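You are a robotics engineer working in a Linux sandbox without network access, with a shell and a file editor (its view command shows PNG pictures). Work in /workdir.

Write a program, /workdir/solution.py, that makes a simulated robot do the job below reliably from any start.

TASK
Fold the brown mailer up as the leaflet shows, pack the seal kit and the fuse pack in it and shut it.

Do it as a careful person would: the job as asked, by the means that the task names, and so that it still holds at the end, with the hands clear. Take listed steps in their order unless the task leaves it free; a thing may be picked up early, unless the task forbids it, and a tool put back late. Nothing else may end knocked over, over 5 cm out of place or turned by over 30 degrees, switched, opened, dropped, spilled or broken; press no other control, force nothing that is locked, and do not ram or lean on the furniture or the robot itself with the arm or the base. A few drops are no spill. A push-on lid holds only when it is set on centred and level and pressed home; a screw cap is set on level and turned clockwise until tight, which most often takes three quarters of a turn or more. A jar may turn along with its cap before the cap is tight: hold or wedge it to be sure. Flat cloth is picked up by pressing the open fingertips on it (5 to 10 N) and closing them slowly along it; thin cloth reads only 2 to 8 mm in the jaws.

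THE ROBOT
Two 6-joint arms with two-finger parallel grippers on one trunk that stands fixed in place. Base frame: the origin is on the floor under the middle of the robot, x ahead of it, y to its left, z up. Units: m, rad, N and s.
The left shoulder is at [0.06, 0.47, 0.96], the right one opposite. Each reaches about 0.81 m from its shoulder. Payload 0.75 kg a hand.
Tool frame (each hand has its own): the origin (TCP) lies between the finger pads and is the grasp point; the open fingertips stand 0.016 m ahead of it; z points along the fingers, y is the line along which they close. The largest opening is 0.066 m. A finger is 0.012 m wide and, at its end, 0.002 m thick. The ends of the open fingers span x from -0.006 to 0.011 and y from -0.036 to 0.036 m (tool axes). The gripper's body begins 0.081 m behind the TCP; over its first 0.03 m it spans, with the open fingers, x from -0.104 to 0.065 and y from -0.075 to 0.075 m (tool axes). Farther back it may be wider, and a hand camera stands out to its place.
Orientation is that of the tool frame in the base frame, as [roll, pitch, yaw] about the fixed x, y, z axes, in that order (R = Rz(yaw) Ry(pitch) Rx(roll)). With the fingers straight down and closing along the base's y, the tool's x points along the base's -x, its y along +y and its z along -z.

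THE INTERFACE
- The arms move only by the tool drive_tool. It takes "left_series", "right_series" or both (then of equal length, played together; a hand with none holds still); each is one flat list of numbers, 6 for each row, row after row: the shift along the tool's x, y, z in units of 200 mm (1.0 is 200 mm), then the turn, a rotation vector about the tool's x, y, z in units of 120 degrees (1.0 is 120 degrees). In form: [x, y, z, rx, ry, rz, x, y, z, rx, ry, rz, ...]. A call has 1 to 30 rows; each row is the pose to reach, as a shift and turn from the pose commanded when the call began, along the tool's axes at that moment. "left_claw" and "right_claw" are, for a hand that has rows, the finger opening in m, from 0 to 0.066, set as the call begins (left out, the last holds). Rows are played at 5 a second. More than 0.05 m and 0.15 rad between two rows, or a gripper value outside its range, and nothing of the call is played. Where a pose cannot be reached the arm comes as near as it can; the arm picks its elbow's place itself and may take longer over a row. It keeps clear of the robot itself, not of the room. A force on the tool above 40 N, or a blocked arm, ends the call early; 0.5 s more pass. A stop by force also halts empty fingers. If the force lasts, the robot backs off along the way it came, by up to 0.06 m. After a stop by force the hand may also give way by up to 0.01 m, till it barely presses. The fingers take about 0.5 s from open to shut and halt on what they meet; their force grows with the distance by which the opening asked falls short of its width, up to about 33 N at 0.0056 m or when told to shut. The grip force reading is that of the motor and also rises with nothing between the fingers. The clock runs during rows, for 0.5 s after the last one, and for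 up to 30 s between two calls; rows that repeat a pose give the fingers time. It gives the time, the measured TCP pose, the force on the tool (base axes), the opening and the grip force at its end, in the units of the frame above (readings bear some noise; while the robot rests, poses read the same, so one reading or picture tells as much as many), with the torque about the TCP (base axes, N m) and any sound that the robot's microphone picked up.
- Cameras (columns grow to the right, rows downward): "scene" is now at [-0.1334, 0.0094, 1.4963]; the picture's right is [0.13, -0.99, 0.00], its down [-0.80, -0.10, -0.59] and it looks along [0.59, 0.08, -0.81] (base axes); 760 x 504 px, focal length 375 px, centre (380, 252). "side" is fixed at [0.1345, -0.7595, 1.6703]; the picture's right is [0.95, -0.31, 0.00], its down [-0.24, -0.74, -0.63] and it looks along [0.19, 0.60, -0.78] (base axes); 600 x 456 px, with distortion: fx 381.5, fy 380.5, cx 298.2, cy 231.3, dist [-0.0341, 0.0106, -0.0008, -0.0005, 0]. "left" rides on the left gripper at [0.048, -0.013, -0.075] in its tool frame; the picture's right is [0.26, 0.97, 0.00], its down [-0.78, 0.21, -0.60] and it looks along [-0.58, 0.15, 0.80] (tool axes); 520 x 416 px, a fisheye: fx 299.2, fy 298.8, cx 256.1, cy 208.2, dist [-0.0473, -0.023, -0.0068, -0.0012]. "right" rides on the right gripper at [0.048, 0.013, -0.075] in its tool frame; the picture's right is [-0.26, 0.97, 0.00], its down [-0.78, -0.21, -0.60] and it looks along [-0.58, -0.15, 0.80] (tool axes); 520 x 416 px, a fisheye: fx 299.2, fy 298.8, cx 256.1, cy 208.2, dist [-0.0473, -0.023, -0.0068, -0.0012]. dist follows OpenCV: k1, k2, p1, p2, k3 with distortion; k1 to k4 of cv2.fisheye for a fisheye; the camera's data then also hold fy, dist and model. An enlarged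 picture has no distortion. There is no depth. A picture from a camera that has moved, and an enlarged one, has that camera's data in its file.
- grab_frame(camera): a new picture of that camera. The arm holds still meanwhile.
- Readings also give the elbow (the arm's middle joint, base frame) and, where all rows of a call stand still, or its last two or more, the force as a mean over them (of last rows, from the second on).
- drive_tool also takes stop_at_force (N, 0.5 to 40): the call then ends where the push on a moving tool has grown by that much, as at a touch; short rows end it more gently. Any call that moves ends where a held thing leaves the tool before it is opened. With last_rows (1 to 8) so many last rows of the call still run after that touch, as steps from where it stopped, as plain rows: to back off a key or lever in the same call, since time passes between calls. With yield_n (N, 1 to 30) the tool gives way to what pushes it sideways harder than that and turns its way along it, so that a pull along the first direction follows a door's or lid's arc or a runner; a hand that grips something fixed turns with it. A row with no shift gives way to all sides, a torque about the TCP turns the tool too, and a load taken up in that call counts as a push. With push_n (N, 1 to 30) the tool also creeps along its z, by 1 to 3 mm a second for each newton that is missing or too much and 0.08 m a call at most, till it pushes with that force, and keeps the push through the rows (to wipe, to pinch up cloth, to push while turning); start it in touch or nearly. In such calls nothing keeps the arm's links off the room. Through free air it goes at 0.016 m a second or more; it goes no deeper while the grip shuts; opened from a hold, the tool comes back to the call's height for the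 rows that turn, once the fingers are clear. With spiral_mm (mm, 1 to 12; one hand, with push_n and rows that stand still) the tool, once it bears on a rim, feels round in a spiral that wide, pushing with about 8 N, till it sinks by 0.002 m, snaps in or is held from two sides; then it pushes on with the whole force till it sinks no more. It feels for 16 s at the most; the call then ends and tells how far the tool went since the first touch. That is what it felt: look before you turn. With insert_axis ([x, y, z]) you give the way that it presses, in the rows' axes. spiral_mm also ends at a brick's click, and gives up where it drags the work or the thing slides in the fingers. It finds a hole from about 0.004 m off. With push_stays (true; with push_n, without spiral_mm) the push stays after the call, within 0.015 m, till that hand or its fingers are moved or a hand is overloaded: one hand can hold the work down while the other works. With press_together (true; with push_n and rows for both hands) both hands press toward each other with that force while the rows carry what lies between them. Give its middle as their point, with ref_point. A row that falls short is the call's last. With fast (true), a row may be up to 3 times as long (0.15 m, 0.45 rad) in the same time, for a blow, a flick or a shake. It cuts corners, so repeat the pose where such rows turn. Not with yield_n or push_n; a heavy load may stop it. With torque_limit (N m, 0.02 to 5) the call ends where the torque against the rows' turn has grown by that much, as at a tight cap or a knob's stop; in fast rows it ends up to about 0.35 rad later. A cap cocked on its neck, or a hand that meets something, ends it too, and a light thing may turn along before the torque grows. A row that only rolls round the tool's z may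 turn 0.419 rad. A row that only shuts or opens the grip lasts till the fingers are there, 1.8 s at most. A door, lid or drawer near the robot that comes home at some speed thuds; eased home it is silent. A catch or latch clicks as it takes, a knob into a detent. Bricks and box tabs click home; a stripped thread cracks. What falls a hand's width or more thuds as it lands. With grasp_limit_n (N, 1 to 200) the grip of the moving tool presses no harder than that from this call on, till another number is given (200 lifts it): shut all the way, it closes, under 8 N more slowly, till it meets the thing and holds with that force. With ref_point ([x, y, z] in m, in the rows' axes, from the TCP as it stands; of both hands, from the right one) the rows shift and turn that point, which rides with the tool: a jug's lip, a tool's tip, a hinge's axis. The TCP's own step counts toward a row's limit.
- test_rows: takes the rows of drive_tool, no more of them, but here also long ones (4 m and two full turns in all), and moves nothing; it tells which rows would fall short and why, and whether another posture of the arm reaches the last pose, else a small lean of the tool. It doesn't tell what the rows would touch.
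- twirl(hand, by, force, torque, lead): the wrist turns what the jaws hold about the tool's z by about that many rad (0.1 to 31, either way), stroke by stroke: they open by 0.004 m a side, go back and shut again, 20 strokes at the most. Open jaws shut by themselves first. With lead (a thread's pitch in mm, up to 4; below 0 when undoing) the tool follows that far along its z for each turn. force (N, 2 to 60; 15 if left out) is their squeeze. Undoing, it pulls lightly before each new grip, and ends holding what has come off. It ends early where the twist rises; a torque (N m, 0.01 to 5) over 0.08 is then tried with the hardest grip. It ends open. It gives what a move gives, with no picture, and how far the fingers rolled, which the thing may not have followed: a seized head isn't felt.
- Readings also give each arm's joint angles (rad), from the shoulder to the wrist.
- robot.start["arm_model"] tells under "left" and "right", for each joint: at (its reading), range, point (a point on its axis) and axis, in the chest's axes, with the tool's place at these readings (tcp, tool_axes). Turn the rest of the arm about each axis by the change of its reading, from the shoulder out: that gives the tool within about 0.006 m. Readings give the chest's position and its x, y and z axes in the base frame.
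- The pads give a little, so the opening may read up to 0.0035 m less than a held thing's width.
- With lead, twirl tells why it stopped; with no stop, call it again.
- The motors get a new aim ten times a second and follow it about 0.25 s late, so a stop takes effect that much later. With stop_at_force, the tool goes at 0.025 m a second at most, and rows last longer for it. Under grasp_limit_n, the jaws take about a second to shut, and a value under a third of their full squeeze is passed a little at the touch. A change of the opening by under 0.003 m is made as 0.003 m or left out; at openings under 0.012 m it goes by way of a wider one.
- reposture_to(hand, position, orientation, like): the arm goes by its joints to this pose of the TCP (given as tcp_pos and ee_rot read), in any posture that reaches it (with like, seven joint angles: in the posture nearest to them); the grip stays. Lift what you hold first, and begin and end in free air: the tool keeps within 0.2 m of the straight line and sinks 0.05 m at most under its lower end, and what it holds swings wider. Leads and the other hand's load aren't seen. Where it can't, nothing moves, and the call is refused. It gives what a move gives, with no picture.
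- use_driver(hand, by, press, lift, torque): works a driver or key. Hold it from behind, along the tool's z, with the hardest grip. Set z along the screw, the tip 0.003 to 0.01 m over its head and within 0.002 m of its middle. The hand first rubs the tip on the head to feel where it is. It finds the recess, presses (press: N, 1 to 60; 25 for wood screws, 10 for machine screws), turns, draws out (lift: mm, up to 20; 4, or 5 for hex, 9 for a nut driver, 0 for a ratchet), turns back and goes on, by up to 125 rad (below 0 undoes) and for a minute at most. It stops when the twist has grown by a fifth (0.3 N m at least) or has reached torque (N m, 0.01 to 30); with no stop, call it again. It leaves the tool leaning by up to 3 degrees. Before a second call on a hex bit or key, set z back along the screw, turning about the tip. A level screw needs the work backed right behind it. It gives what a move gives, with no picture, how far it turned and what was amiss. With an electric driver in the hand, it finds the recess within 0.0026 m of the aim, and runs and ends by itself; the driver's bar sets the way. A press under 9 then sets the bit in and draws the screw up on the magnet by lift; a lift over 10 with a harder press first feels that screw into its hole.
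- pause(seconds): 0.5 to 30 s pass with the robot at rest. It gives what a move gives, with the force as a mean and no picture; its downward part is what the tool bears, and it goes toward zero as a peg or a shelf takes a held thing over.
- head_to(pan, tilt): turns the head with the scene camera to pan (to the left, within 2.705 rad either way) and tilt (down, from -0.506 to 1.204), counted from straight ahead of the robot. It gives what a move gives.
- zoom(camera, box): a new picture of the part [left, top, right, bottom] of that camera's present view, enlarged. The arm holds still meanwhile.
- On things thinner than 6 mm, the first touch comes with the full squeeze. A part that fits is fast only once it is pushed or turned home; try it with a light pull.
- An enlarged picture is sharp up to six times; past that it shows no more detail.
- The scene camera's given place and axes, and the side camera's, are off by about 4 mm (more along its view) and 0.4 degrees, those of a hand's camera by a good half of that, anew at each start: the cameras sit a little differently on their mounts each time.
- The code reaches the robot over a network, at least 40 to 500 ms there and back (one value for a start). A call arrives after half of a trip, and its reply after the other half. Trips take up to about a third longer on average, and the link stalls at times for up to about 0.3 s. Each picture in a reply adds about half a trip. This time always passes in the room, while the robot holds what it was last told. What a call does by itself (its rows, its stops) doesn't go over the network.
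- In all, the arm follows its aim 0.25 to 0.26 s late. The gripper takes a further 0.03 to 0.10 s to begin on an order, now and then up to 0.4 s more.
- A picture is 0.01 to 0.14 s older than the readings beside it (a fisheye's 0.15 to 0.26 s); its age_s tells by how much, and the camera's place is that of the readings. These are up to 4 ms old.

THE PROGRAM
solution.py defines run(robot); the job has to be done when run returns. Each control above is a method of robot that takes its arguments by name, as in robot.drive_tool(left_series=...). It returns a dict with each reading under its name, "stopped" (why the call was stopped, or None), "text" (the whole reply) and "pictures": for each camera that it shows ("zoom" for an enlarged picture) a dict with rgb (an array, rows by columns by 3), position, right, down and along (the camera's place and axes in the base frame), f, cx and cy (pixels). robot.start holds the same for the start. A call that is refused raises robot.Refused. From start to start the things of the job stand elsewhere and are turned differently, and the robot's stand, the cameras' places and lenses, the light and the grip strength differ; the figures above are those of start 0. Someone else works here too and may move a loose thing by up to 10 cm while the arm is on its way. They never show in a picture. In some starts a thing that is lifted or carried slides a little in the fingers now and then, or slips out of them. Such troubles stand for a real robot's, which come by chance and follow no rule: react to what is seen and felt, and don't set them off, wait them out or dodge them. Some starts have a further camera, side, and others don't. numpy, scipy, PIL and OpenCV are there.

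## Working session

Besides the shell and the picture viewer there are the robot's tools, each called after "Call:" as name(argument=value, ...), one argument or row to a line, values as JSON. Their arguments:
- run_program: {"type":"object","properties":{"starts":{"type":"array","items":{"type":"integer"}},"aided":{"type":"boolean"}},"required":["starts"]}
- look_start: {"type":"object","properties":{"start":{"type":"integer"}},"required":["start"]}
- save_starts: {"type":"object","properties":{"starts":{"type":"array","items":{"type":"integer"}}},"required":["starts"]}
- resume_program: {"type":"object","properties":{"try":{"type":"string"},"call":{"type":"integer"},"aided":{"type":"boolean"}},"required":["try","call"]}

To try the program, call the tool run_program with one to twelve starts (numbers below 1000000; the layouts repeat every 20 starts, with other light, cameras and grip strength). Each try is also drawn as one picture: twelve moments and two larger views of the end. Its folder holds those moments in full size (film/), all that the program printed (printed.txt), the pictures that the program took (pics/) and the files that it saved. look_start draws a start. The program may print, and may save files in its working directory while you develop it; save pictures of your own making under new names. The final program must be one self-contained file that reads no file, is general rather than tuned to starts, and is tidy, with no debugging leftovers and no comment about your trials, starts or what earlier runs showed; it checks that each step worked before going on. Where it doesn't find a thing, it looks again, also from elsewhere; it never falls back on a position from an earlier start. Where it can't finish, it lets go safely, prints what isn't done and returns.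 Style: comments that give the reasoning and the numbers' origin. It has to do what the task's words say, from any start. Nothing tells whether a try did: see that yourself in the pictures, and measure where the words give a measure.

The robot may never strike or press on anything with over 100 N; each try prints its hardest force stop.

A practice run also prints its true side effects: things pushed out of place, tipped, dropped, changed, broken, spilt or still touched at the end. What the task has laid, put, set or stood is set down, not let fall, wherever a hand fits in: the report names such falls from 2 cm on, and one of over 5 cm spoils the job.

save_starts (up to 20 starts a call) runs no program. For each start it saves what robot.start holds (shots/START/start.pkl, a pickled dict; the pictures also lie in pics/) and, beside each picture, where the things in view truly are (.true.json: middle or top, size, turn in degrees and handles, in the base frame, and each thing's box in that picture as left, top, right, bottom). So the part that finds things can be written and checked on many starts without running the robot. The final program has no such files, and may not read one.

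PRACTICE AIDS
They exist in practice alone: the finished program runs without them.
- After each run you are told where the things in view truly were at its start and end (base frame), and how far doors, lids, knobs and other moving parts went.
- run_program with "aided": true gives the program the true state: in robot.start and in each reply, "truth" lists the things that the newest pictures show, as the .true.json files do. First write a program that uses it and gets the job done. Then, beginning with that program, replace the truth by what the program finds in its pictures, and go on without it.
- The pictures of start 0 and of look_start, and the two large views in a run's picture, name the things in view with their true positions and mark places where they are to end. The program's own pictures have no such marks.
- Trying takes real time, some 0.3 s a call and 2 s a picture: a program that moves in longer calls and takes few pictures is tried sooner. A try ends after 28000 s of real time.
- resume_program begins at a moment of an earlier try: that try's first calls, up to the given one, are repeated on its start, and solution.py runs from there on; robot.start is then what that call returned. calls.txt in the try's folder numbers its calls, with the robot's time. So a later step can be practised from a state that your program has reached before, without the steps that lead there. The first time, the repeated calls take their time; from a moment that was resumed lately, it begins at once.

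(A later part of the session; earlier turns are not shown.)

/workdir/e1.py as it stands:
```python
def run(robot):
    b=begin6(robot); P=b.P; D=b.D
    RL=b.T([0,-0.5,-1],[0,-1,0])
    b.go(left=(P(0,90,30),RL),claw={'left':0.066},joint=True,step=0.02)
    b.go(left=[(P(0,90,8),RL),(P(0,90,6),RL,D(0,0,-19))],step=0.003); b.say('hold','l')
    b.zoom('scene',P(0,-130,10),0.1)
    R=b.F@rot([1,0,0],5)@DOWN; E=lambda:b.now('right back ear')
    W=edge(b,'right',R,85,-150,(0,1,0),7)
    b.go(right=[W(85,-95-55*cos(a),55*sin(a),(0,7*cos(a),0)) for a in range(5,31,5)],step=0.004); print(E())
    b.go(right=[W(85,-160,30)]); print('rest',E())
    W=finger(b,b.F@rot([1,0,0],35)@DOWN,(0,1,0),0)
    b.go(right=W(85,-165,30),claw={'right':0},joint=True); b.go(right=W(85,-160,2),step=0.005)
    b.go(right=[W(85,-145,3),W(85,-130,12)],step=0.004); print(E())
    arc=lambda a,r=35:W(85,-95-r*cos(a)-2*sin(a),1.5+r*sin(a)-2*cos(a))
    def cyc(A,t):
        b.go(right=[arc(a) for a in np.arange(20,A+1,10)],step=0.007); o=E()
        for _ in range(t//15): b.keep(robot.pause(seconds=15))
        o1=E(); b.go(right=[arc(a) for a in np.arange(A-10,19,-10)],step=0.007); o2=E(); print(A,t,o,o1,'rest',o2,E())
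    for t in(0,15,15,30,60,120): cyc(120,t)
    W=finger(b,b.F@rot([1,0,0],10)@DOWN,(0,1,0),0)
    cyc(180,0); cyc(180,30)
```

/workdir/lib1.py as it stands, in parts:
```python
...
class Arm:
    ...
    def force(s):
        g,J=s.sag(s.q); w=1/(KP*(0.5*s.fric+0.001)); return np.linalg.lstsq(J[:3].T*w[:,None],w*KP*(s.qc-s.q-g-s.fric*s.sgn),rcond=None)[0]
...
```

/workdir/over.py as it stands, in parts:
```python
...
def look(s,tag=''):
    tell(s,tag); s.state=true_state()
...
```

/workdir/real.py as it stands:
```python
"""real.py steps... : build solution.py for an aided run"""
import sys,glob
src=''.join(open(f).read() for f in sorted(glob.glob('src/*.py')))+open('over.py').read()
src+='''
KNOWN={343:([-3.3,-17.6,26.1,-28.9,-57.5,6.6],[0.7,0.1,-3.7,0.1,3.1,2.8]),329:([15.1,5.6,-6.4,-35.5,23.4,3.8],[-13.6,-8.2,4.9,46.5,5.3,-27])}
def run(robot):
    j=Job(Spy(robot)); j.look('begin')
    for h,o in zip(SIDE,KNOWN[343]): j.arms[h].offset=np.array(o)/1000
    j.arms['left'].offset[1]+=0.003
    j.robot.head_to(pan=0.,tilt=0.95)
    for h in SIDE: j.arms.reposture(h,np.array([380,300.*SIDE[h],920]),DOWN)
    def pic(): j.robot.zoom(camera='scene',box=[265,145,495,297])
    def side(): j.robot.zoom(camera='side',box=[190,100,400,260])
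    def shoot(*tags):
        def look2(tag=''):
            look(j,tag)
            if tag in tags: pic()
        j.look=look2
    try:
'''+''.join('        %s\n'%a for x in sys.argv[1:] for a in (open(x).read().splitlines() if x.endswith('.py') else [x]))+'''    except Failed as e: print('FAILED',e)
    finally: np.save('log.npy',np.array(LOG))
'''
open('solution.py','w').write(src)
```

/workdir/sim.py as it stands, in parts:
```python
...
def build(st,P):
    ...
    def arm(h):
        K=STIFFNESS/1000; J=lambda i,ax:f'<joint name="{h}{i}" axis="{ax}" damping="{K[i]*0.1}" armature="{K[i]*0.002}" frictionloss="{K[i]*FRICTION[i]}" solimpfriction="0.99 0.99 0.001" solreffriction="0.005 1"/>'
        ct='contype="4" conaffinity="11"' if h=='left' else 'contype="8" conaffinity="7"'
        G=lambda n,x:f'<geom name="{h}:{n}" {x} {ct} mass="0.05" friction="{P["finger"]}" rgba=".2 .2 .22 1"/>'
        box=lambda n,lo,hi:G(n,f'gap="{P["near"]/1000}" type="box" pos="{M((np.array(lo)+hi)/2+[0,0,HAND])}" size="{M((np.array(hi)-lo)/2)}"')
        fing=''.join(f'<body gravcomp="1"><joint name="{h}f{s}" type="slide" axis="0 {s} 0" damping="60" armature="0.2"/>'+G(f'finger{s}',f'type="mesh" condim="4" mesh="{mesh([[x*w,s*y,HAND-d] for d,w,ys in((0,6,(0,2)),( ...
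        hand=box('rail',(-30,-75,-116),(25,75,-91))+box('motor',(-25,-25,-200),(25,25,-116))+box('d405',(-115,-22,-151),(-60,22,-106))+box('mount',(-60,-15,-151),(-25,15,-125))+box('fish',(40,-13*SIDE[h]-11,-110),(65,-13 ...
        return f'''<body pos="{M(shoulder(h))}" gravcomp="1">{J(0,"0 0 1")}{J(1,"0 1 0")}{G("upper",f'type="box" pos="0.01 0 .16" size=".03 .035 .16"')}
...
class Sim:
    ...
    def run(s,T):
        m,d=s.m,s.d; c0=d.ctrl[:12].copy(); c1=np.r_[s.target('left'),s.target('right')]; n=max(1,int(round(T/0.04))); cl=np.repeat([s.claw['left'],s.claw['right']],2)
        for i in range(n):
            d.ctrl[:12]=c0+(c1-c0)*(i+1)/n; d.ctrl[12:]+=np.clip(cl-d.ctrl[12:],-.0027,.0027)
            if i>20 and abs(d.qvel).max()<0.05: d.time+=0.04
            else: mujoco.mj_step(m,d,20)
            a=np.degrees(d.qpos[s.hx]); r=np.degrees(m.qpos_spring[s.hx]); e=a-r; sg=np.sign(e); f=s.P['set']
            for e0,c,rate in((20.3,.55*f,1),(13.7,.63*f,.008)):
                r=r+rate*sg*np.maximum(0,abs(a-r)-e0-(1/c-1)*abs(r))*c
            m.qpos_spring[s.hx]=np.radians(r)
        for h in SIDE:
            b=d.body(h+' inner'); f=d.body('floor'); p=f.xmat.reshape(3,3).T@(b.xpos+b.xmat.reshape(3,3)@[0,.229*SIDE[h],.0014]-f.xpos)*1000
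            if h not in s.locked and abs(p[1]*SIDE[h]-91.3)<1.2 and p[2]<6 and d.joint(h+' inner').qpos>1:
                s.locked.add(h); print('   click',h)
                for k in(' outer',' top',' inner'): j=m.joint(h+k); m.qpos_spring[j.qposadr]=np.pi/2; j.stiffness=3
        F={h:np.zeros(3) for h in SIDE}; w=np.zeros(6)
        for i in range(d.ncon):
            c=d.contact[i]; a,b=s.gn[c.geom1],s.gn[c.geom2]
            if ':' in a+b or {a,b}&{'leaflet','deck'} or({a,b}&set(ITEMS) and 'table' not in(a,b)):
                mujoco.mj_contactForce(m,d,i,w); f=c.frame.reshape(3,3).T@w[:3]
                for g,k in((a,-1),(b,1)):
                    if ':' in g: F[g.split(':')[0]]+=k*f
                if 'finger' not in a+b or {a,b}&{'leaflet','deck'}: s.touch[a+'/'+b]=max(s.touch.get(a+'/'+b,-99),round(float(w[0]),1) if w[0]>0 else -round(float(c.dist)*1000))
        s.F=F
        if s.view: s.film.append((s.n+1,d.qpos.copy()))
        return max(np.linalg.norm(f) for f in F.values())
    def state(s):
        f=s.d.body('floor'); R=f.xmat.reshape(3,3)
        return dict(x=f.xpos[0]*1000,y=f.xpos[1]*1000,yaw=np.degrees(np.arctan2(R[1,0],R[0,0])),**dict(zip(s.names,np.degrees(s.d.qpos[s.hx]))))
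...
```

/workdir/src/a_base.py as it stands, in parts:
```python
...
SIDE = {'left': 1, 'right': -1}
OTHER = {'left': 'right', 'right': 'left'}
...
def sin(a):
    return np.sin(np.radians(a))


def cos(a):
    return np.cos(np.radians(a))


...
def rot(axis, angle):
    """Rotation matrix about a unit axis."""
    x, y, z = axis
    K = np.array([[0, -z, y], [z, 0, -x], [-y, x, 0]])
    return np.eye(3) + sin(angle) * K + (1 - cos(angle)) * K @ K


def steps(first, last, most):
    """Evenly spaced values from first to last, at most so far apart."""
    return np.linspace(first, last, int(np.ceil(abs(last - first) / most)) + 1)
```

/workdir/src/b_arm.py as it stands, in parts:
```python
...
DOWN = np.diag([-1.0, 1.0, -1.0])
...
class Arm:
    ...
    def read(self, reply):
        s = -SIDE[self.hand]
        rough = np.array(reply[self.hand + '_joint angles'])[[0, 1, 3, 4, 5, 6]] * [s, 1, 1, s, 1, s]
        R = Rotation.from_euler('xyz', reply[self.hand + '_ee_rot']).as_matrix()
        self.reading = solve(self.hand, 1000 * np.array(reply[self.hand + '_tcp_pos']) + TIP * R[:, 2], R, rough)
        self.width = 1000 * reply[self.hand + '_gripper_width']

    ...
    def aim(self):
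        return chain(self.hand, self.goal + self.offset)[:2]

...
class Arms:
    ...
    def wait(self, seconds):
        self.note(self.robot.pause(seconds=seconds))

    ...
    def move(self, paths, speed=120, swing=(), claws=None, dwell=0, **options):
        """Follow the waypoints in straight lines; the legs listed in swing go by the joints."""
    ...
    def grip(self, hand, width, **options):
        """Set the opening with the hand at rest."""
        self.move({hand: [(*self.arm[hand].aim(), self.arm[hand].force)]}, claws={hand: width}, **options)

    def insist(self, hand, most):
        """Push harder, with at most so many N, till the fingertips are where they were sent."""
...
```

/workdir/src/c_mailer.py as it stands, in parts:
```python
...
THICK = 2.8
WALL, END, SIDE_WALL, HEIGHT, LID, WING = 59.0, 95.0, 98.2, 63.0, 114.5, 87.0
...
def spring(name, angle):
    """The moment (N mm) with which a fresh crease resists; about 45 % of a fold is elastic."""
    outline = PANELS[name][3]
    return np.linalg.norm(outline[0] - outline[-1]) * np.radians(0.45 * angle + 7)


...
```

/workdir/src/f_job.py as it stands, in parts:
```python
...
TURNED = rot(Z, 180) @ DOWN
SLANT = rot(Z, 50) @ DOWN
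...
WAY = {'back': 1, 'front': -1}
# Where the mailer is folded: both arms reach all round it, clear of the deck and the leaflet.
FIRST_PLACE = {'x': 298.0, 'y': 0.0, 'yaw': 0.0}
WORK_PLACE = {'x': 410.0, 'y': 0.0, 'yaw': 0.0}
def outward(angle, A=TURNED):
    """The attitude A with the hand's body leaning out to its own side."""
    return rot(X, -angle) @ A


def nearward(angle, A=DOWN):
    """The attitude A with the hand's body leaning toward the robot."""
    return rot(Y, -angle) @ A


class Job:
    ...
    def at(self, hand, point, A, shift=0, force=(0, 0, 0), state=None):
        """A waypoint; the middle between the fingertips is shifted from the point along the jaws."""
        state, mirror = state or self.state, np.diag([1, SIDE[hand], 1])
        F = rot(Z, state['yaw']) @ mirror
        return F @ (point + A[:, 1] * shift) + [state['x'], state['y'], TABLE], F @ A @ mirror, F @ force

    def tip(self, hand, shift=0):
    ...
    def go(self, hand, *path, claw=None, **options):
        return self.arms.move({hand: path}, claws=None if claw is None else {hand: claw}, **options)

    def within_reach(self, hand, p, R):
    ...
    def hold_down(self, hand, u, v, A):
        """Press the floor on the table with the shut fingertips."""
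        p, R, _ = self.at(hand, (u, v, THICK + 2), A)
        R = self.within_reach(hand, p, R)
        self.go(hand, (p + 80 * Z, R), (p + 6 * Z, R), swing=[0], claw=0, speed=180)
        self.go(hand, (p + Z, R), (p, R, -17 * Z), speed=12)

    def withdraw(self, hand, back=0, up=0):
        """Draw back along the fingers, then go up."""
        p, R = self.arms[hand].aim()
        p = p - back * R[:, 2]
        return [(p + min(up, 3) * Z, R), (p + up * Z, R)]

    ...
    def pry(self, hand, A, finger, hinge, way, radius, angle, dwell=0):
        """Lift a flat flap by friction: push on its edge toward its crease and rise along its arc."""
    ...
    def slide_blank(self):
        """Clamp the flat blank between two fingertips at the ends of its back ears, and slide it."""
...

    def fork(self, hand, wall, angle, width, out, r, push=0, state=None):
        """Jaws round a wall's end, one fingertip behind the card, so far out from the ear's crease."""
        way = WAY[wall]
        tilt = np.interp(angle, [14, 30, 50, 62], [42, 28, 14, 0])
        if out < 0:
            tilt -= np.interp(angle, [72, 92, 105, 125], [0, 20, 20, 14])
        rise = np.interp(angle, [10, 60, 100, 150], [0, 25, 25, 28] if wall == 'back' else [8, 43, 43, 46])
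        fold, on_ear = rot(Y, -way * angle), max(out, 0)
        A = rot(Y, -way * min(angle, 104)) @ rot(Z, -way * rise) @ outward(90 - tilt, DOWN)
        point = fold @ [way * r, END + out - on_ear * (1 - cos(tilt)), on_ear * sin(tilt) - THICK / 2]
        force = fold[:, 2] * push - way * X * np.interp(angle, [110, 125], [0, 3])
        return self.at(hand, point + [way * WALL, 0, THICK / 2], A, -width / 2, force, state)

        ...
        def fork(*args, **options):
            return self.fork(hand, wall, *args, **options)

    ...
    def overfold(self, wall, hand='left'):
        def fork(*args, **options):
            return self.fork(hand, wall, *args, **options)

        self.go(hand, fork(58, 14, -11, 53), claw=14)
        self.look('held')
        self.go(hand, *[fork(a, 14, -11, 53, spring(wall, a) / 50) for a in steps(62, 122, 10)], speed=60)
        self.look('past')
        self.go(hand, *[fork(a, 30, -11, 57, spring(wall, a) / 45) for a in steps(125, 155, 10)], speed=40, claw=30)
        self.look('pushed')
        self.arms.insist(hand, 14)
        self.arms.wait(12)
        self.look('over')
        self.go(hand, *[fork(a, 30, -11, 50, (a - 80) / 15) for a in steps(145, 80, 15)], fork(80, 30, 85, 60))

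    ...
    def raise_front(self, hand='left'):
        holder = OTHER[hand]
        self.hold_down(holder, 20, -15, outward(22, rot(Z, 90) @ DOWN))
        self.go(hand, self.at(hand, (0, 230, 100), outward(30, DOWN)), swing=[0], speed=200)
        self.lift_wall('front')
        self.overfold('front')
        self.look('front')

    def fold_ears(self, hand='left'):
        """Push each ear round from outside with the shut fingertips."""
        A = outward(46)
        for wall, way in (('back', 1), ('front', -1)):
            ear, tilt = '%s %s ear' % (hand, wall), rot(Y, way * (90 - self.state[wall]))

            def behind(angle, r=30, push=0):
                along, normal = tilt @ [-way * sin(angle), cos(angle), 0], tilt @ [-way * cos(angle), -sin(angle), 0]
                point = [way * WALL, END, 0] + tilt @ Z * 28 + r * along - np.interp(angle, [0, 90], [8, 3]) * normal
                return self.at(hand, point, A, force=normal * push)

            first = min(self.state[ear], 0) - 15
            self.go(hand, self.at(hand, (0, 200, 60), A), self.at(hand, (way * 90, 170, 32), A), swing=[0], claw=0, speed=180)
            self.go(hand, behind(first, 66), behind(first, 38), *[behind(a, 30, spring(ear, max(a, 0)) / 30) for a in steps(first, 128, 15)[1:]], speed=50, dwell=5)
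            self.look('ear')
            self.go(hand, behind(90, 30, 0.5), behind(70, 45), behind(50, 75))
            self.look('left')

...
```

View /workdir/tmp/a.png

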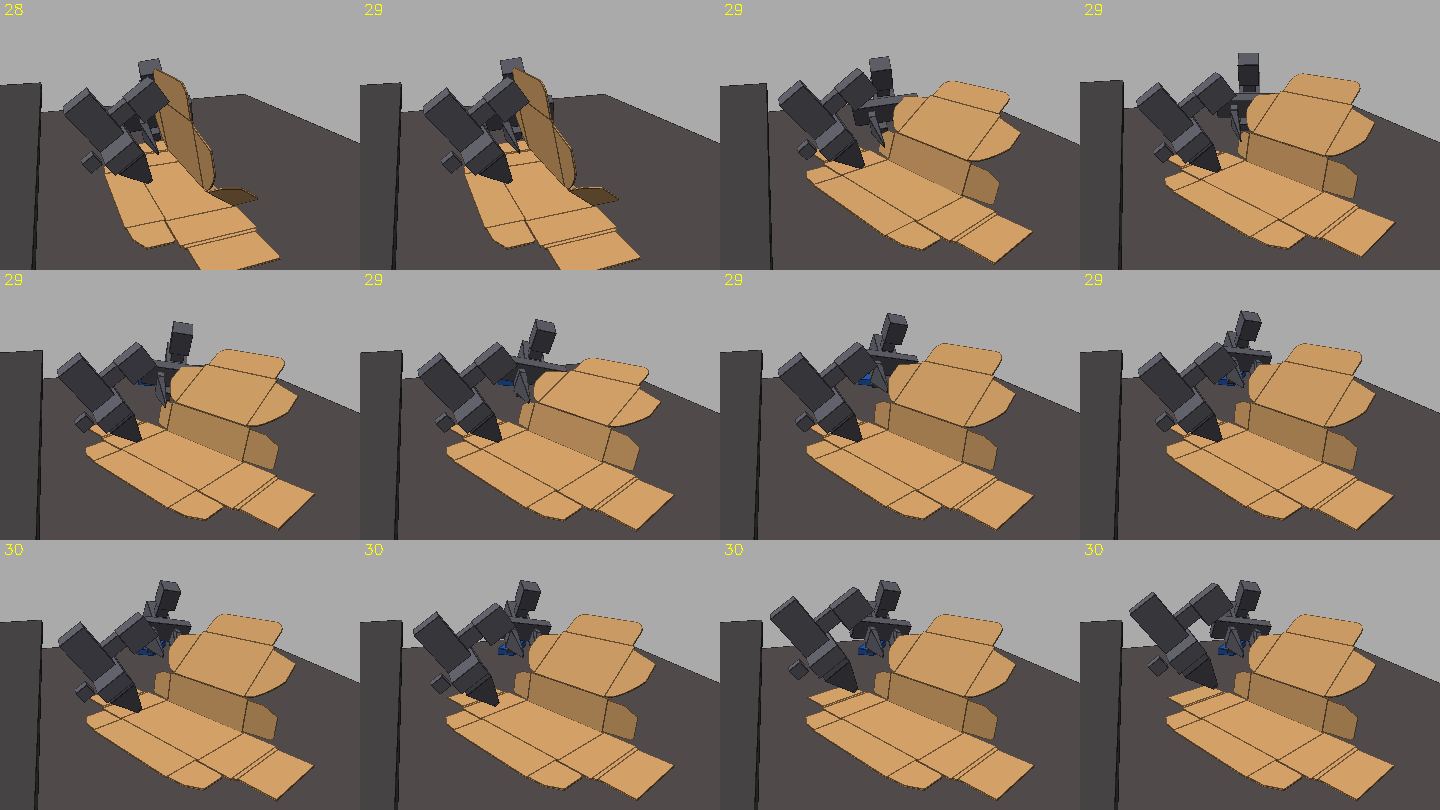

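```bash
cd /workdir && python - <<'E'
s=open('src/f_job.py').read()
s=s.replace('''        self.go(hand, *[fork(a, 30, -11, 57, spring(wall, a) / 45) for a in steps(125, 155, 10)], speed=40, claw=30)
        self.look('pushed')
        self.arms.insist(hand, 14)
''','''        self.go(hand, *[fork(a, 30, -13, 54, spring(wall, a) / 45) for a in steps(125, 140, 10)], fork(148, 30, -13, 54, 9), speed=40, claw=30)
        self.look('pushed')
''').replace("fork(a, 30, -11, 50, (a - 80) / 15) for a in steps(145, 80, 15)","fork(a, 30, -13, 52, (a - 80) / 15) for a in steps(140, 80, 15)")
open('src/f_job.py','w').write(s)
E
python loc.py 6 slide raise_back | tail -3; python loc.py 6 raise_back raise_front -v 160,30,520,8,70,16,60,30
```

```text
   touch 26 lid/R:d405=0mm R:d405/tuck=0mm
27 87s back 409 -4 0.6 | back=78 lid=-15 lbe=15 rbe=-2  w 30 0 e 0 1
real 8s
0 87s begin 409 -4 0.6 | back=78 lid=-15 lbe=15 lw=-2 rbe=-2  w 30 0 e 0 0
   touch 1 lid/R:rail=2N
   touch 2 lid/R:rail=0.7N
   touch 3 lid/R:rail=0.2N
   touch 4 lid/R:rail=0.2N
   touch 5 lid/R:rail=0.2N
   touch 6 lid/R:rail=0.2N
   touch 7 lid/R:rail=0.2N
7 105s   z0 0.3 dz 35.2 short -0.5 409 -4 0.9 | back=69 lid=-18 lfe=39 lbe=17  w 67 0 e 4 0
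   touch 8 lid/R:rail=0.2N
8 107s pried 409 -4 0.9 | lfe=10  w 66 0 e 0 0
   touch 9 lid/R:rail=0.3N
   touch 10 lid/R:rail=0.2N
   touch 11 lid/R:rail=0.2N
   touch 12 lid/R:rail=0.2N
12 114s under 409 -5 0.9 | front=5 lfe=29 rbe=-1  w 14 0 e 1 0
   touch 13 lid/R:rail=0.3N
   STOP 14 row 8 {'left': array([ 3., -8., -6.]), 'right': array([-5., -7., 36.])}
   touch 14 lid/R:rail=0.6N
STOP 14 force
rkdir/loc.py", line 16, in <module>
    f,*args=a.split(':'); getattr(j,f)(*args)
                          ~~~~~~~~~~~~^^^^^^^
  File "<string>", line 469, in raise_front
  File "<string>", line 431, in lift_wall
  File "<string>", line 330, in go
  File "<string>", line 211, in move
Failed: force

real 3s
```

```bash
cd /workdir && python - <<'E'
s=open('src/f_job.py').read()
s=s.replace("        self.hold_down(holder, 20, -15, outward(22, rot(Z, 90) @ DOWN))\n","        self.go(holder, self.at(holder, (-40, 220, 110), nearward(10)), self.at(holder, (0, 170, 100), outward(20)), swing=[1], speed=200)\n        self.hold_down(holder, 27, -5, nearward(8, outward(20)))\n")
open('src/f_job.py','w').write(s)
E
python loc.py 6 raise_back raise_front -v 160,30,520,12,70,12,60,30
```

```text
0 87s begin 409 -4 0.6 | back=78 lid=-15 lbe=15 lw=-2 rbe=-2  w 30 0 e 0 0
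8 110s   z0 0.3 dz 35.2 short -0.5 409 -4 0.9 | back=75 lfe=39 lbe=17  w 67 0 e 4 1
9 111s pried 409 -4 0.9 | lfe=10 rbe=-1  w 66 0 e 0 1
13 119s under 409 -5 0.9 | front=5 lfe=28  w 14 0 e 1 1
   touch 15 lid/R:fish=3mm
15 126s raised 410 -4 -0.6 | front=95 lfe=0  w 1 0 e 6 1
   touch 16 lid/R:fish=3mm
18 132s held 409 -6 1.7 | front=59 lfe=17  w 14 0 e 4 2
19 135s past 409 -6 1.5 | front=112 lfe=14 lo=-4 lt=4 tilt 1 w 15 0 e 11 2
20 137s pushed 416 -5 -0.3 | front=140 lfe=-9 lo=0 lt=2 rfe=-12  w 31 0 e 5 2
21 149s over 416 -5 -0.3 |   w 31 0 e 5 1
22 153s front 416 -5 -0.6 | front=82 lfe=10 rfe=-3  w 30 0 e 0 1
real 6s
```

View /workdir/tmp/a.png

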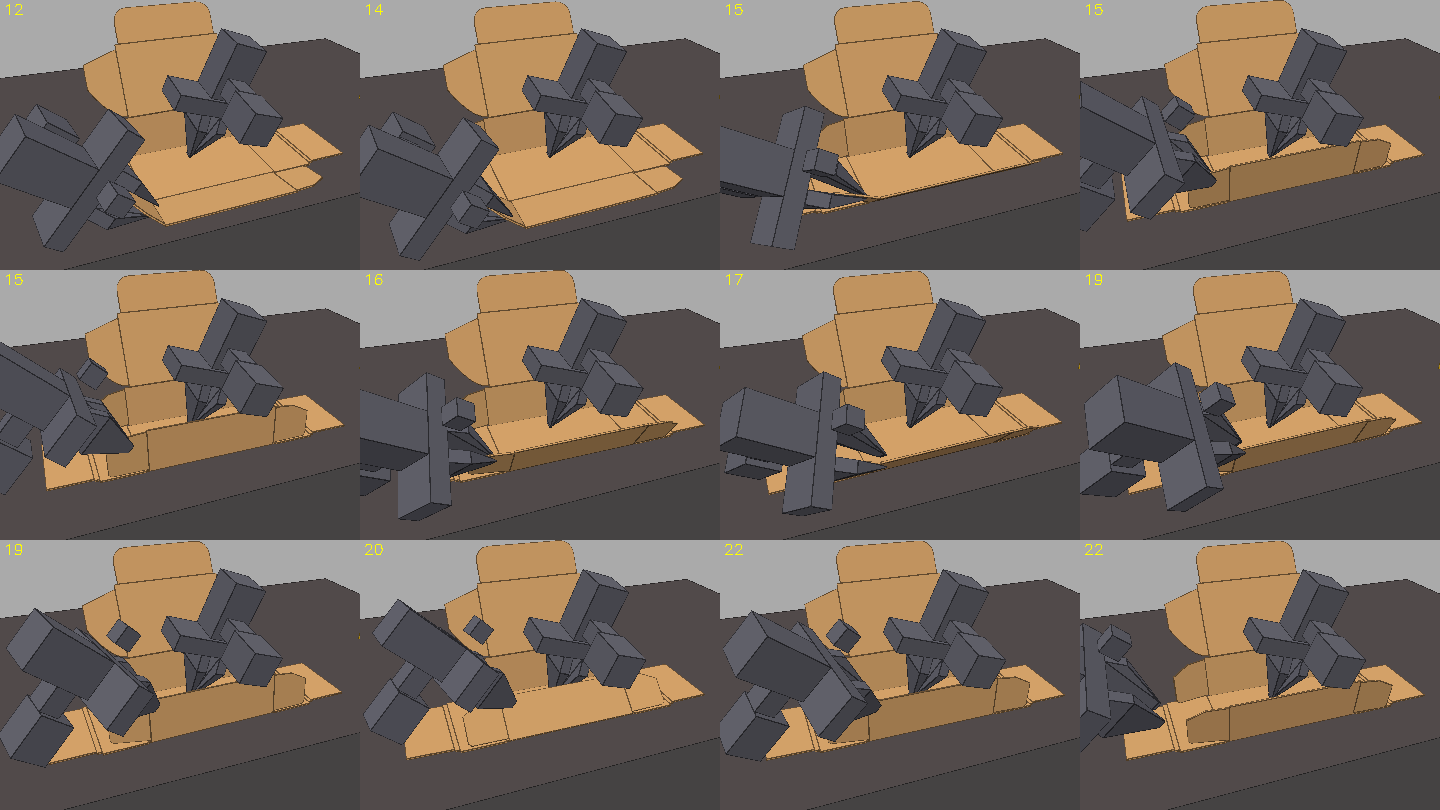

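```bash
cd /workdir && cp src/f_job.py tmp/f_job_v1.py && python - <<'E'
s=open('src/f_job.py').read()
a=s.index("    def fork("); b=s.index("    def fold_ears")
s=s[:a]+'''    def on_ear(self, hand, wall, angle, width=THICK, push=0, out=22, state=None):
        """Jaws round an ear, one fingertip behind the card, with its wall at an angle."""
        way = WAY[wall]
        tilt = np.interp(angle, [14, 30, 50, 62, 85, 100, 130, 150], [42, 28, 14, 0, 0, -12, -18, -32])
        rise = np.interp(angle, [10, 60], [8, 41])
        fold = rot(Y, -way * angle)
        A = fold @ rot(Z, -way * rise) @ outward(90 - tilt, FACING[wall])
        point = fold @ [way * 42, END + out * cos(tilt), out * sin(tilt) - THICK / 2]
        return self.at(hand, point + [way * WALL, 0, THICK / 2], A, way * width / 2, fold[:, 2] * push, state)

    def slide(self):
        self.slide_blank()
        self.look('slid')

    def take_ear(self, hand, wall):
        way = WAY[wall]
        self.pry(hand, outward(7, FACING[wall]), -way, (way * 80, END, 0), Y, 55, 35)
        self.look('pried')

        def ramp(u, v, w):
            return self.at(hand, (way * u, v, w), outward(48, FACING[wall]), way * 20)

        self.go(hand, ramp(94, 175, 30), ramp(94, 160, 4), claw=40, swing=[0])
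        self.go(hand, ramp(94, 140, 4), ramp(98, 124, 12), self.on_ear(hand, wall, 0, 40), speed=35)
        self.go(hand, self.on_ear(hand, wall, 0, 14), claw=14)
        self.go(hand, self.on_ear(hand, wall, 0))
        self.look('under')
        self.arms.grip(hand, 0)

    def bend_wall(self, hand, wall, angles):
        self.go(hand, *[self.on_ear(hand, wall, a, push=spring(wall, a) / 38) for a in angles], speed=60, dwell=5)

    def overfold(self, hand, wall):
        self.bend_wall(hand, wall, steps(70, 130, 10))
        self.look('past')
        self.go(hand, self.on_ear(hand, wall, 140, push=8), self.on_ear(hand, wall, 148, push=11), speed=30)
        self.look('pushed')
        self.arms.wait(12)
        self.look('over')
        self.go(hand, *[self.on_ear(hand, wall, a, push=(a - 84) / 12) for a in steps(140, 84, 15)], speed=60)
        self.arms.grip(hand, 20)
        self.go(hand, self.on_ear(hand, wall, 84, out=85))

    def raise_back(self, hand='left'):
        holder = OTHER[hand]
        self.hold_down(holder, -20, 40, outward(10, SLANT))
        self.take_ear(hand, 'back')
        self.bend_wall(hand, 'back', (14, 30, 50, 62, 80, 95))
        self.look('raised')
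        self.go(hand, self.on_ear(hand, 'back', 70, push=2), self.on_ear(hand, 'back', 55))
        self.go(holder, *self.withdraw(holder, up=40), self.at(holder, (-45, 330, 90), nearward(35), state=WORK_PLACE), swing=[2], speed=200)
        self.go(hand, self.on_ear(hand, 'back', 55, state=WORK_PLACE), speed=70)
        self.look('moved')
        self.hold_down(holder, -48, -25, nearward(35))
        self.overfold(hand, 'back')
        self.go(holder, *self.withdraw(holder, back=30, up=30))
        self.look('back')

    def raise_front(self, hand='left'):
        holder = OTHER[hand]
        self.go(holder, self.at(holder, (-40, 220, 110), nearward(10)), self.at(holder, (0, 170, 100), outward(20)), swing=[1], speed=200)
        self.hold_down(holder, 27, -25, nearward(8, outward(20)))
        self.go(hand, self.at(hand, (0, 230, 100), outward(10, rot(Z, -60) @ DOWN)), swing=[0], speed=200)
        self.take_ear(hand, 'front')
        self.bend_wall(hand, 'front', (14, 30, 50, 62))
        self.overfold(hand, 'front')
        self.look('front')

'''+s[b:]
s=s.replace("# Where the mailer is folded","FACING = {'back': TURNED, 'front': DOWN}\n# Where the mailer is folded")
open('src/f_job.py','w').write(s)
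E
python loc.py 6 slide raise_back raise_front -v 160,30,560,10,70,16,60,30
```

```text
0 14s begin 300 0 0.0 | lbe=3 rbe=3  w 66 66 e 0 0
6 30s   z0 0.3 dz 34.2 short 9.2 300 0 -0.3 | lbe=55 rbe=1  w 66 0 e 16 2
7 31s pried 300 0 -0.3 | lbe=21  w 66 0 e 1 2
11 42s under 300 -0 -0.3 | lid=-2 lbe=32  w 14 0 e 0 1
   touch 13 L:fish/L wing=7.1N R:d405/R wing=0.6N lid/R:rail=3mm
13 48s raised 296 2 2.0 | back=89 lbe=-10 rw=-6  w 2 0 e 5 3
   touch 14 L:fish/L wing=0.5N R:d405/R wing=2mm
   touch 15 L:fish/L wing=5mm
   touch 16 L:fish/L wing=6mm
16 57s moved 397 16 -10.3 | back=58 lbe=16 rw=0  w 2 0 e 2 0
   WARN 18 {'right limit q2'}
   touch 19 L:fish/L wing=0mm lid/R:d405=1.6N R:d405/tuck=1mm
19 68s past 396 21 -10.9 | back=120 lid=-8 lbe=-10  w 2 0 e 5 1
   STOP 20 row 2 {'left': array([ 9., -6.,  4.]), 'right': array([-14., -23.,  68.])}
   touch 20 lid/R:d405=0mm R:d405/tuck=6.4N L:fish/L wing=1.9N
STOP 20 force
workdir/loc.py", line 16, in <module>
    f,*args=a.split(':'); getattr(j,f)(*args)
                          ~~~~~~~~~~~~^^^^^^^
  File "<string>", line 453, in raise_back
  File "<string>", line 434, in overfold
  File "<string>", line 331, in go
  File "<string>", line 211, in move
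Failed: force

real 12s
```

```bash
cd /workdir && python - <<'E'
s=open('src/f_job.py').read()
s=s.replace("out=22, state","out=27, state").replace("[10, 60], [8, 41])","[10, 50, 80], [8, 30, 35])").replace("[way * 42, END","[way * 45, END")
s=s.replace('''        self.go(hand, self.on_ear(hand, 'back', 70, push=2), self.on_ear(hand, 'back', 55))
        self.go(holder, *self.withdraw(holder, up=40), self.at(holder, (-45, 330, 90), nearward(35), state=WORK_PLACE), swing=[2], speed=200)
        self.go(hand, self.on_ear(hand, 'back', 55, state=WORK_PLACE), speed=70)
        self.look('moved')
''','''        self.go(hand, self.on_ear(hand, 'back', 75, push=2), self.on_ear(hand, 'back', 58, push=1))
        A = nearward(30)
        self.go(holder, *self.withdraw(holder, up=20), self.at(holder, (40, 60, 25), A), self.at(holder, (54, 60, 9), A), swing=[2])
        self.arms.move({hand: [self.on_ear(hand, 'back', 58, push=1, state=WORK_PLACE)],
                        holder: [self.at(holder, (56, 60, 9), A, state=WORK_PLACE)]}, speed=60)
        self.look('moved')
        self.go(holder, *self.withdraw(holder, back=20, up=10))
''').replace("spring(wall, a) / 38","spring(wall, a) / 40")
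open('src/f_job.py','w').write(s)
E
python loc.py 6 slide raise_back raise_front -v 160,30,560,10,70,16,60,30
```

```text
0 14s begin 300 0 0.0 | lbe=3 rbe=3  w 66 66 e 0 0
6 30s   z0 0.3 dz 34.2 short 9.2 300 0 -0.3 | lbe=55 rbe=1  w 66 0 e 16 2
7 31s pried 300 0 -0.3 | lbe=21  w 66 0 e 1 2
11 42s under 300 0 -0.3 | lid=-2 lbe=32  w 14 0 e 0 1
   touch 13 table/L:d405=19N R:d405/R wing=1.1N lid/R:rail=3mm
13 48s raised 297 2 2.0 | back=90 lid=-3 lbe=-9 rw=-8  w 3 0 e 4 3
   touch 14 lid/R:rail=6mm R:d405/R wing=1mm table/L:d405=7.7N
   touch 15 table/L:d405=7.2N
   touch 16 table/L:d405=3.3N
16 56s moved 412 -1 4.1 | back=59 lbe=1 rw=0 tilt 1 w 2 0 e 5 0
   touch 17 table/L:d405=1.7N
   touch 18 table/L:d405=7N L:fish/L wing=1mm
   touch 19 table/L:d405=7.1N L:fish/L wing=1mm
   touch 20 table/L:d405=1mm L:fish/L wing=4mm lid/R:d405=5mm R:d405/tuck=0.4N
20 67s past 470 2 28.3 | back=124 lid=4 tuck=-5 lfe=8 lbe=-31 lo=8 ro=-2 tilt 8 w 3 0 e 12 22
   touch 21 R:d405/tuck=1N
21 69s pushed 470 2 28.7 | back=134 lid=-9 lfe=4 lbe=-19 lo=0 rbe=-5 ro=-0  w 3 0 e 5 21
   touch 22 R:d405/tuck=0.9N
22 81s over 470 3 28.9 |   w 3 0 e 5 21
   touch 23 R:d405/tuck=0mm
26 89s back 470 3 30.2 | back=75 lid=14 tuck=-1 lbe=-8 rbe=-0  w 20 0 e 0 1
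args)
                          ~~~~~~~~~~~~^^^^^^^
  File "<string>", line 462, in raise_front
  File "<string>", line 331, in go
  File "<string>", line 193, in move
  File "<string>", line 187, in plan
Failed: a pose is out of the right arm's reach(1, array([0.46, 1.09, 0.48, 0.35, 1.59, 3.07]))

real 11s
```

```bash
cd /workdir && cat > tmp/clr.py <<'E'
import glob
exec(''.join(open(f).read() for f in sorted(glob.glob('src/*.py'))))
import itertools
B={'rail':((-30,-75,-116),(25,75,-91)),'d405':((-115,-22,-151),(-60,22,-106)),'fish':((40,-24,-110),(65,-2,-86))}
def low(angle,tilt,rise,r=45,out=25):
    fold=rot(Y,-angle); A=fold@rot(Z,-rise)@outward(90-tilt,TURNED); p=fold@[r,END+out*cos(tilt),out*sin(tilt)]+[WALL,0,1.4]
    return [min((p+A@c)[2] for c in itertools.product(*zip(*B[n]))) for n in('rail','d405')]+[min((p+A@c)[1] for c in itertools.product(*zip(*B['fish'])))]
for a in(0,14,30,50,62,75,90,105,120,135,148):
    print(a,*['t%d r%d:%s'%(t,r,np.round(low(a,t,r)).astype(int)) for t,r in {0:[(42,0),(42,8)],14:[(42,8),(38,15)],30:[(30,20),(30,28)],50:[(20,30),(20,36)],62:[(12,36),(18,36),(12,40)],75:[(5,36),(5,40)],90:[(-5,36),(-5,40)],105:[(-14,36),(-14,40)],120:[(-18,36),(-18,40)],135:[(-24,33),(-24,40)],148:[(-32,28),(-32,40)]}[a]])
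E
python tmp/clr.py;  python loc.py 6 slide raise_back -v 160,30,560,18,20,12,60,30 | tail -1
```

```text
0 t42 r0:[ 23  73 179] t42 r8:[ 23  73 169]
14 t42 r8:[ 30  57 169] t38 r15:[ 25  53 165]
30 t30 r20:[ 24  28 165] t30 r28:[ 32  37 153]
50 t20 r30:[ 39  16 157] t20 r36:[ 48  28 146]
62 t12 r36:[ 51  18 150] t18 r36:[ 60  24 147] t12 r40:[ 57  27 142]
75 t5 r36:[ 60  13 151] t5 r40:[ 66  24 144]
90 t-5 r36:[ 72  14 149] t-5 r40:[ 77  25 142]
105 t-14 r36:[ 70  19 144] t-14 r40:[ 77  30 137]
120 t-18 r36:[ 57  24 141] t-18 r40:[ 64  34 134]
135 t-24 r33:[ 44  29 140] t-24 r40:[ 54  42 129]
148 t-32 r28:[ 38  40 139] t-32 r40:[ 51  56 121]
real 11s
```

View /workdir/tmp/a.png

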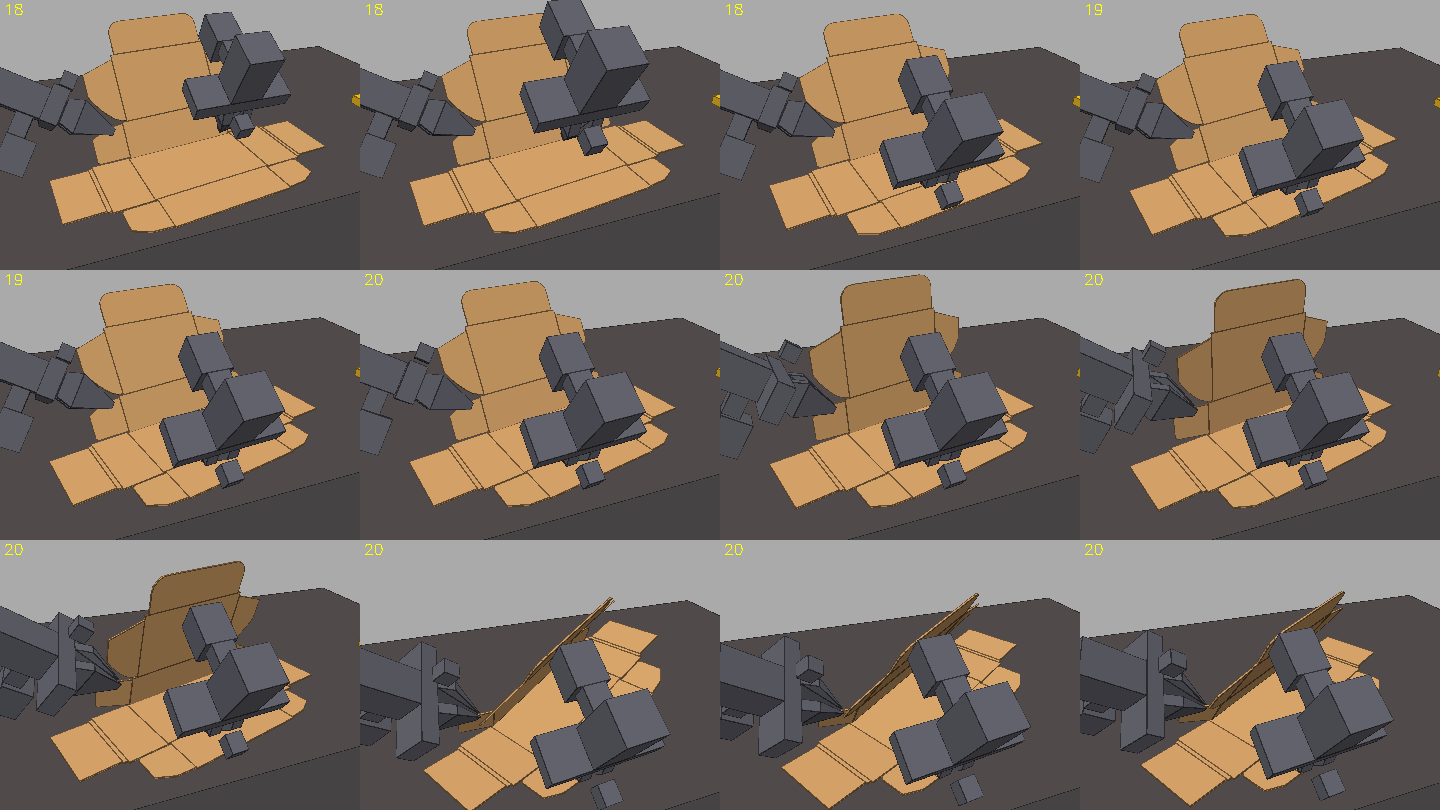

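```bash
cd /workdir && python - <<'E'
s=open('src/f_job.py').read()
s=s.replace("[14, 30, 50, 62, 85, 100, 130, 150], [42, 28, 14, 0, 0, -12, -18, -32]","[14, 30, 105, 148], [42, 30, -14, -28]").replace("[10, 50, 80], [8, 30, 35])","[14, 50, 75, 105, 148], [8, 36, 38, 36, 28])").replace("out=27","out=25")
s=s.replace('''        return self.arms.move({hand: path}, claws=None if claw is None else {hand: claw}, **options)
''','''        """Move one hand. If the other one holds the mailer down, it braces against the push."""
        paths, holder = {hand: path}, self.arms[OTHER[hand]]
        if holder.force[2] <= -HOLD:
            paths[holder.hand] = [(*holder.aim(), (*way, 0 * Z)[2] * [-0.7, -0.7, 0] - HOLD * Z) for way in path]
        self.arms.move(paths, claws=None if claw is None else {hand: claw}, **options)
''').replace("-17 * Z","-HOLD * Z").replace("# Where the mailer is folded","HOLD = 17\n# Where the mailer is folded").replace("holder, -48, -25, nearward(35)","holder, -44, -40, nearward(35)")
open('src/f_job.py','w').write(s)
E
python loc.py 6 slide raise_back raise_front -v 160,30,560,10,70,16,60,30;  python loc.py 6 slide raise_back raise_front k=1.5 | grep -v touch
```

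```text
0 14s begin 300 0 0.0 | lbe=3 rbe=3  w 66 66 e 0 0
6 30s   z0 0.3 dz 34.2 short 9.2 300 0 -0.3 | lbe=55 rbe=1  w 66 0 e 16 1
7 31s pried 300 0 -0.3 | lbe=21  w 66 0 e 1 1
11 42s under 300 0 -0.3 | lid=-2 lbe=32  w 14 0 e 1 1
   touch 13 R:d405/R wing=1.7N lid/R:rail=3mm
13 48s raised 301 -0 0.0 | back=91 lid=-6 lbe=-6 rw=-13  w 2 0 e 3 1
   touch 14 R:d405/R wing=0mm
16 56s moved 411 -5 -2.6 | back=65 lid=-2 lbe=13 rw=-0  w 3 0 e 1 1
   touch 20 lid/R:d405=1.4N R:d405/tuck=2mm
20 67s past 401 3 -10.3 | back=120 lid=-17 tuck=2 lbe=-6  w 2 0 e 11 4
   touch 21 lid/R:d405=1.5N R:d405/tuck=0.8N
21 69s pushed 401 3 -10.3 | back=137 lid=-42 lbe=-17 rbe=-8  w 3 0 e 8 4
   touch 22 lid/R:d405=1mm R:d405/tuck=0.6N
22 81s over 401 3 -10.3 |   w 3 0 e 7 4
   STOP 23 row 2 {'left': array([6., 3., 2.]), 'right': array([ -9., -10.,  45.])}
   touch 23 lid/R:d405=0.3N R:d405/tuck=0.7N
STOP 23 force
workdir/loc.py", line 16, in <module>
    f,*args=a.split(':'); getattr(j,f)(*args)
                          ~~~~~~~~~~~~^^^^^^^
  File "<string>", line 461, in raise_back
  File "<string>", line 443, in overfold
  File "<string>", line 336, in go
  File "<string>", line 211, in move
Failed: force

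real 10s
0 14s begin 300 0 0.0 | lbe=3 rbe=3  w 66 66 e 0 0
6 30s   z0 0.3 dz 34.2 short 9.1 300 0 -0.3 | lbe=55 rbe=1  w 66 0 e 16 1
7 31s pried 300 0 -0.3 | lbe=25  w 66 0 e 1 1
11 42s under 300 0 -0.3 | lbe=32  w 14 0 e 0 1
13 48s raised 300 0 0.3 | back=91 lid=-5 lbe=-6 rw=-12  w 2 0 e 2 1
16 56s moved 411 -5 -2.3 | back=65 lbe=13 rw=-1  w 3 0 e 2 0
20 67s past 417 -7 0.3 | back=122 lid=-14 lbe=-14  w 3 0 e 6 5
21 68s pushed 417 -7 0.3 | back=137 lid=-36 lbe=-18 rbe=-8  w 3 0 e 7 5
22 81s over 417 -7 0.6 |   w 3 0 e 6 5
26 89s back 419 -7 2.6 | back=78 lid=-16 lbe=-2 rbe=-2  w 20 0 e 0 1
34 112s   z0 0.3 dz 35.6 short -0.5 419 -7 2.6 | back=74 lfe=40 lbe=1  w 66 0 e 5 2
35 114s pried 419 -7 2.6 | lfe=15  w 66 0 e 0 2
39 121s under 419 -7 2.9 | front=4 lfe=29 rbe=-1  w 14 0 e 0 2
   STOP 41 row 15 {'left': array([  1.,  13., -11.]), 'right': array([ -9., -11.,  36.])}
STOP 41 force
rkdir/loc.py", line 16, in <module>
    f,*args=a.split(':'); getattr(j,f)(*args)
                          ~~~~~~~~~~~~^^^^^^^
  File "<string>", line 471, in raise_front
  File "<string>", line 434, in bend_wall
  File "<string>", line 336, in go
  File "<string>", line 211, in move
Failed: force

real 13s
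```

```bash
cd /workdir && for t in 20 23; do python loc.py 6 slide raise_back trace=$t | grep '^     ' | sed 's/left back ear/lbe/;s/right back ear/rbe/' | cut -c1-150; done
```

```text
     0 [-0.4  3.9  2.8] [-1.7 -1.1 18.6] x=399 y=5 yaw=-11 back=66 lid=-5 lbe=18
     1 [ 1.7  3.  -1.5] [ 2.7 -1.8  6.2] x=400 y=4 yaw=-11 back=71 lbe=14
     2 [  1.3 -10.1  22.7] [-4.1 -2.4 19.5] x=401 y=3 yaw=-11 back=74 lbe=13
     3 [ 4.9  8.5 -3.7] [-4.2 -3.7 26.4] x=401 y=3 yaw=-11 back=79 lbe=10
     4 [-0.2 -6.3  2.4] [-4.2 -4.7 27.1] x=401 y=3 yaw=-11 back=81 lbe=9
     5 [ 7.6  6.1 -2.6] [-4.2 -4.  20.2] x=402 y=3 yaw=-11 back=85 lbe=7
     6 [ 0.2 -1.6  6.4] [-2.7 -1.5 21. ] x=402 y=3 yaw=-11 back=89 lbe=5
     7 [ 7.2  4.9 -2.6] [-4.5 -3.  24.8] x=402 y=3 yaw=-11 back=93 lbe=4
     8 [0.4 1.6 2.2] [-2.8 -1.5 21.7] x=402 y=3 yaw=-11 back=97 lbe=3
     9 [ 6.  -0.4 -2. ] [-4.2 -2.4 23.9] x=402 y=3 yaw=-11 back=102
     10 [ 6.5  0.9 -0.6] [-3.  -1.5 22. ] x=402 y=3 yaw=-11 back=106 lid=3
     11 [2.1 8.5 0.9] [-3.1 -1.8 22.1] x=401 y=3 yaw=-11 back=111
     12 [ 7.3 -3.7 -0.2] [-3.1 -1.6 20.6] x=401 y=3 yaw=-11 back=114 lid=-7 lbe=-2
     13 [5.9 2.  1.7] [-3.3 -1.7 22.3] x=401 y=3 yaw=-11 back=118 lid=-13 lbe=-4
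     14 [ 6.8 14.1 -4.1] [-4.8 -3.7 24.1] x=401 y=3 yaw=-11 back=119 lid=-16 lbe=-4
     15 [ 3.4 -0.1  7. ] [-3.2 -1.8 20.4] x=401 y=3 yaw=-11 back=120 lid=-17 lbe=-6
     16 [6.3 2.9 1.9] [-2.9 -1.6 21.4] x=401 y=3 yaw=-10 back=120 lid=-16 lbe=-6
     17 [ 7.3 12.7 -5.5] [-4.5 -3.5 23.6] x=401 y=3 yaw=-10 back=120 lid=-16 lbe=-5
     18 [ 7.6 13.5 -5.4] [-5. -4. 24.] x=401 y=3 yaw=-10 back=120 lid=-16 lbe=-5
     19 [ 3.1 -0.7  7.2] [-3.1 -1.8 19.3] x=401 y=3 yaw=-10 back=121 lid=-17 lbe=-6
                          ~~~~~~~~~~~~^^^^^^^
     0 [ 3.4 -4.7  8.1] [-2.9 -1.  20. ] x=401 y=3 yaw=-10 back=135 lid=-39 lbe=-17 rbe=-8
     1 [3.5 0.8 3.7] [-1.9 -1.2 21. ] x=401 y=3 yaw=-10 back=132 lid=-34 lbe=-16 rbe=-6
     2 [6.2 2.5 1.7] [ -8.8 -10.4  44.9] x=401 y=3 yaw=-10 back=126 lid=-27 lbe=-15 rbe=-3
                          ~~~~~~~~~~~~^^^^^^^
```

```bash
cd /workdir && python - <<'E'
s=open('sim.py').read()
s=s.replace('''            else: mujoco.mj_step(m,d,20)
''','''            else: mujoco.mj_step(m,d,20)
            if i>=n-5: Fs.append(s.forces())
''').replace("cl=np.repeat([s.claw['left'],s.claw['right']],2)","cl=np.repeat([s.claw['left'],s.claw['right']],2); Fs=[]")
a=s.index("        F={h:np.zeros(3) for h in SIDE}; w=np.zeros(6)"); b=s.index("        s.F=F\n")
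body=s[a:b]
s=s[:a]+"        F={h:np.median([f[h] for f in Fs],0) for h in SIDE}\n"+s[b:]
s=s.replace("    def state(s):","    def forces(s):\n        m,d=s.m,s.d\n"+body+"        return F\n    def state(s):")
s=s.replace('''f'type="mesh" condim="4" mesh=''','''f'type="mesh" condim="4" priority="1" solref="0.012 1" solimp="0.98 0.998 0.001" mesh=''')
open('sim.py','w').write(s)
E
python loc.py 6 slide raise_back raise_front -v 160,30,560,10,70,16,60,30; python real.py "shoot('raised','moved','past','over','back','front')" "j.slide()" "j.raise_back()" "j.raise_front()" "j.park('right',20,90)" "j.park('left',0,30)" "j.look()" "pic()"
```

```text
0 14s begin 300 0 0.0 | lbe=3 rbe=3  w 66 66 e 0 0
6 30s   z0 0.3 dz 34.1 short 9.4 300 0 -0.3 | lbe=56 rbe=1  w 66 0 e 17 2
7 31s pried 300 0 -0.3 | lbe=21  w 66 0 e 1 2
11 42s under 300 0 -0.3 | lid=-2 lbe=32  w 14 0 e 0 2
   touch 13 R:d405/R wing=2.6N lid/R:rail=5.5N
13 48s raised 303 -1 -1.2 | back=93 lid=-7 lbe=-0 rw=-19  w 0 0 e 4 2
   touch 14 lid/R:rail=0mm R:d405/R wing=2.2N
16 56s moved 413 -9 -4.7 | back=64 lid=-2 lbe=15 rw=-2 tilt 1 w 1 0 e 1 1
   touch 20 lid/R:d405=0.9N R:d405/tuck=4mm
20 67s past 399 -0 -15.0 | back=120 lid=-19 lbe=-2 tilt 1 w 2 0 e 28 5
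   touch 21 lid/R:d405=1.5N R:d405/tuck=0mm
21 69s pushed 399 -0 -14.7 | back=135 lid=-42 lbe=-4 rbe=-6  w 4 0 e 26 5
   touch 22 lid/R:d405=0.8N R:d405/tuck=0mm
22 81s over 399 -0 -14.7 |   w 4 0 e 26 5
   touch 23 lid/R:d405=0.9N R:d405/tuck=0mm
26 89s back 398 -2 -15.1 | back=72 lid=-20 lbe=16 rbe=-1  w 20 0 e 0 1
34 112s   z0 0.3 dz 35.2 short -0.2 399 -2 -15.0 | lfe=39 lbe=18  w 66 0 e 5 2
35 113s pried 399 -2 -15.0 | lfe=10  w 66 0 e 1 2
39 121s under 398 -2 -15.0 | front=4 lfe=29  w 14 0 e 0 2
42 131s past 396 -0 -17.8 | front=121 back=71 lfe=-17  w 0 0 e 4 6
43 133s pushed 396 -0 -18.4 | front=136 lfe=-20 rfe=-8  w 1 0 e 8 6
44 145s over 397 -1 -18.7 |   w 1 0 e 10 6
47 151s front 396 1 -19.9 | front=79 lfe=-2 rfe=-2  w 20 0 e 0 6
real 15s
```

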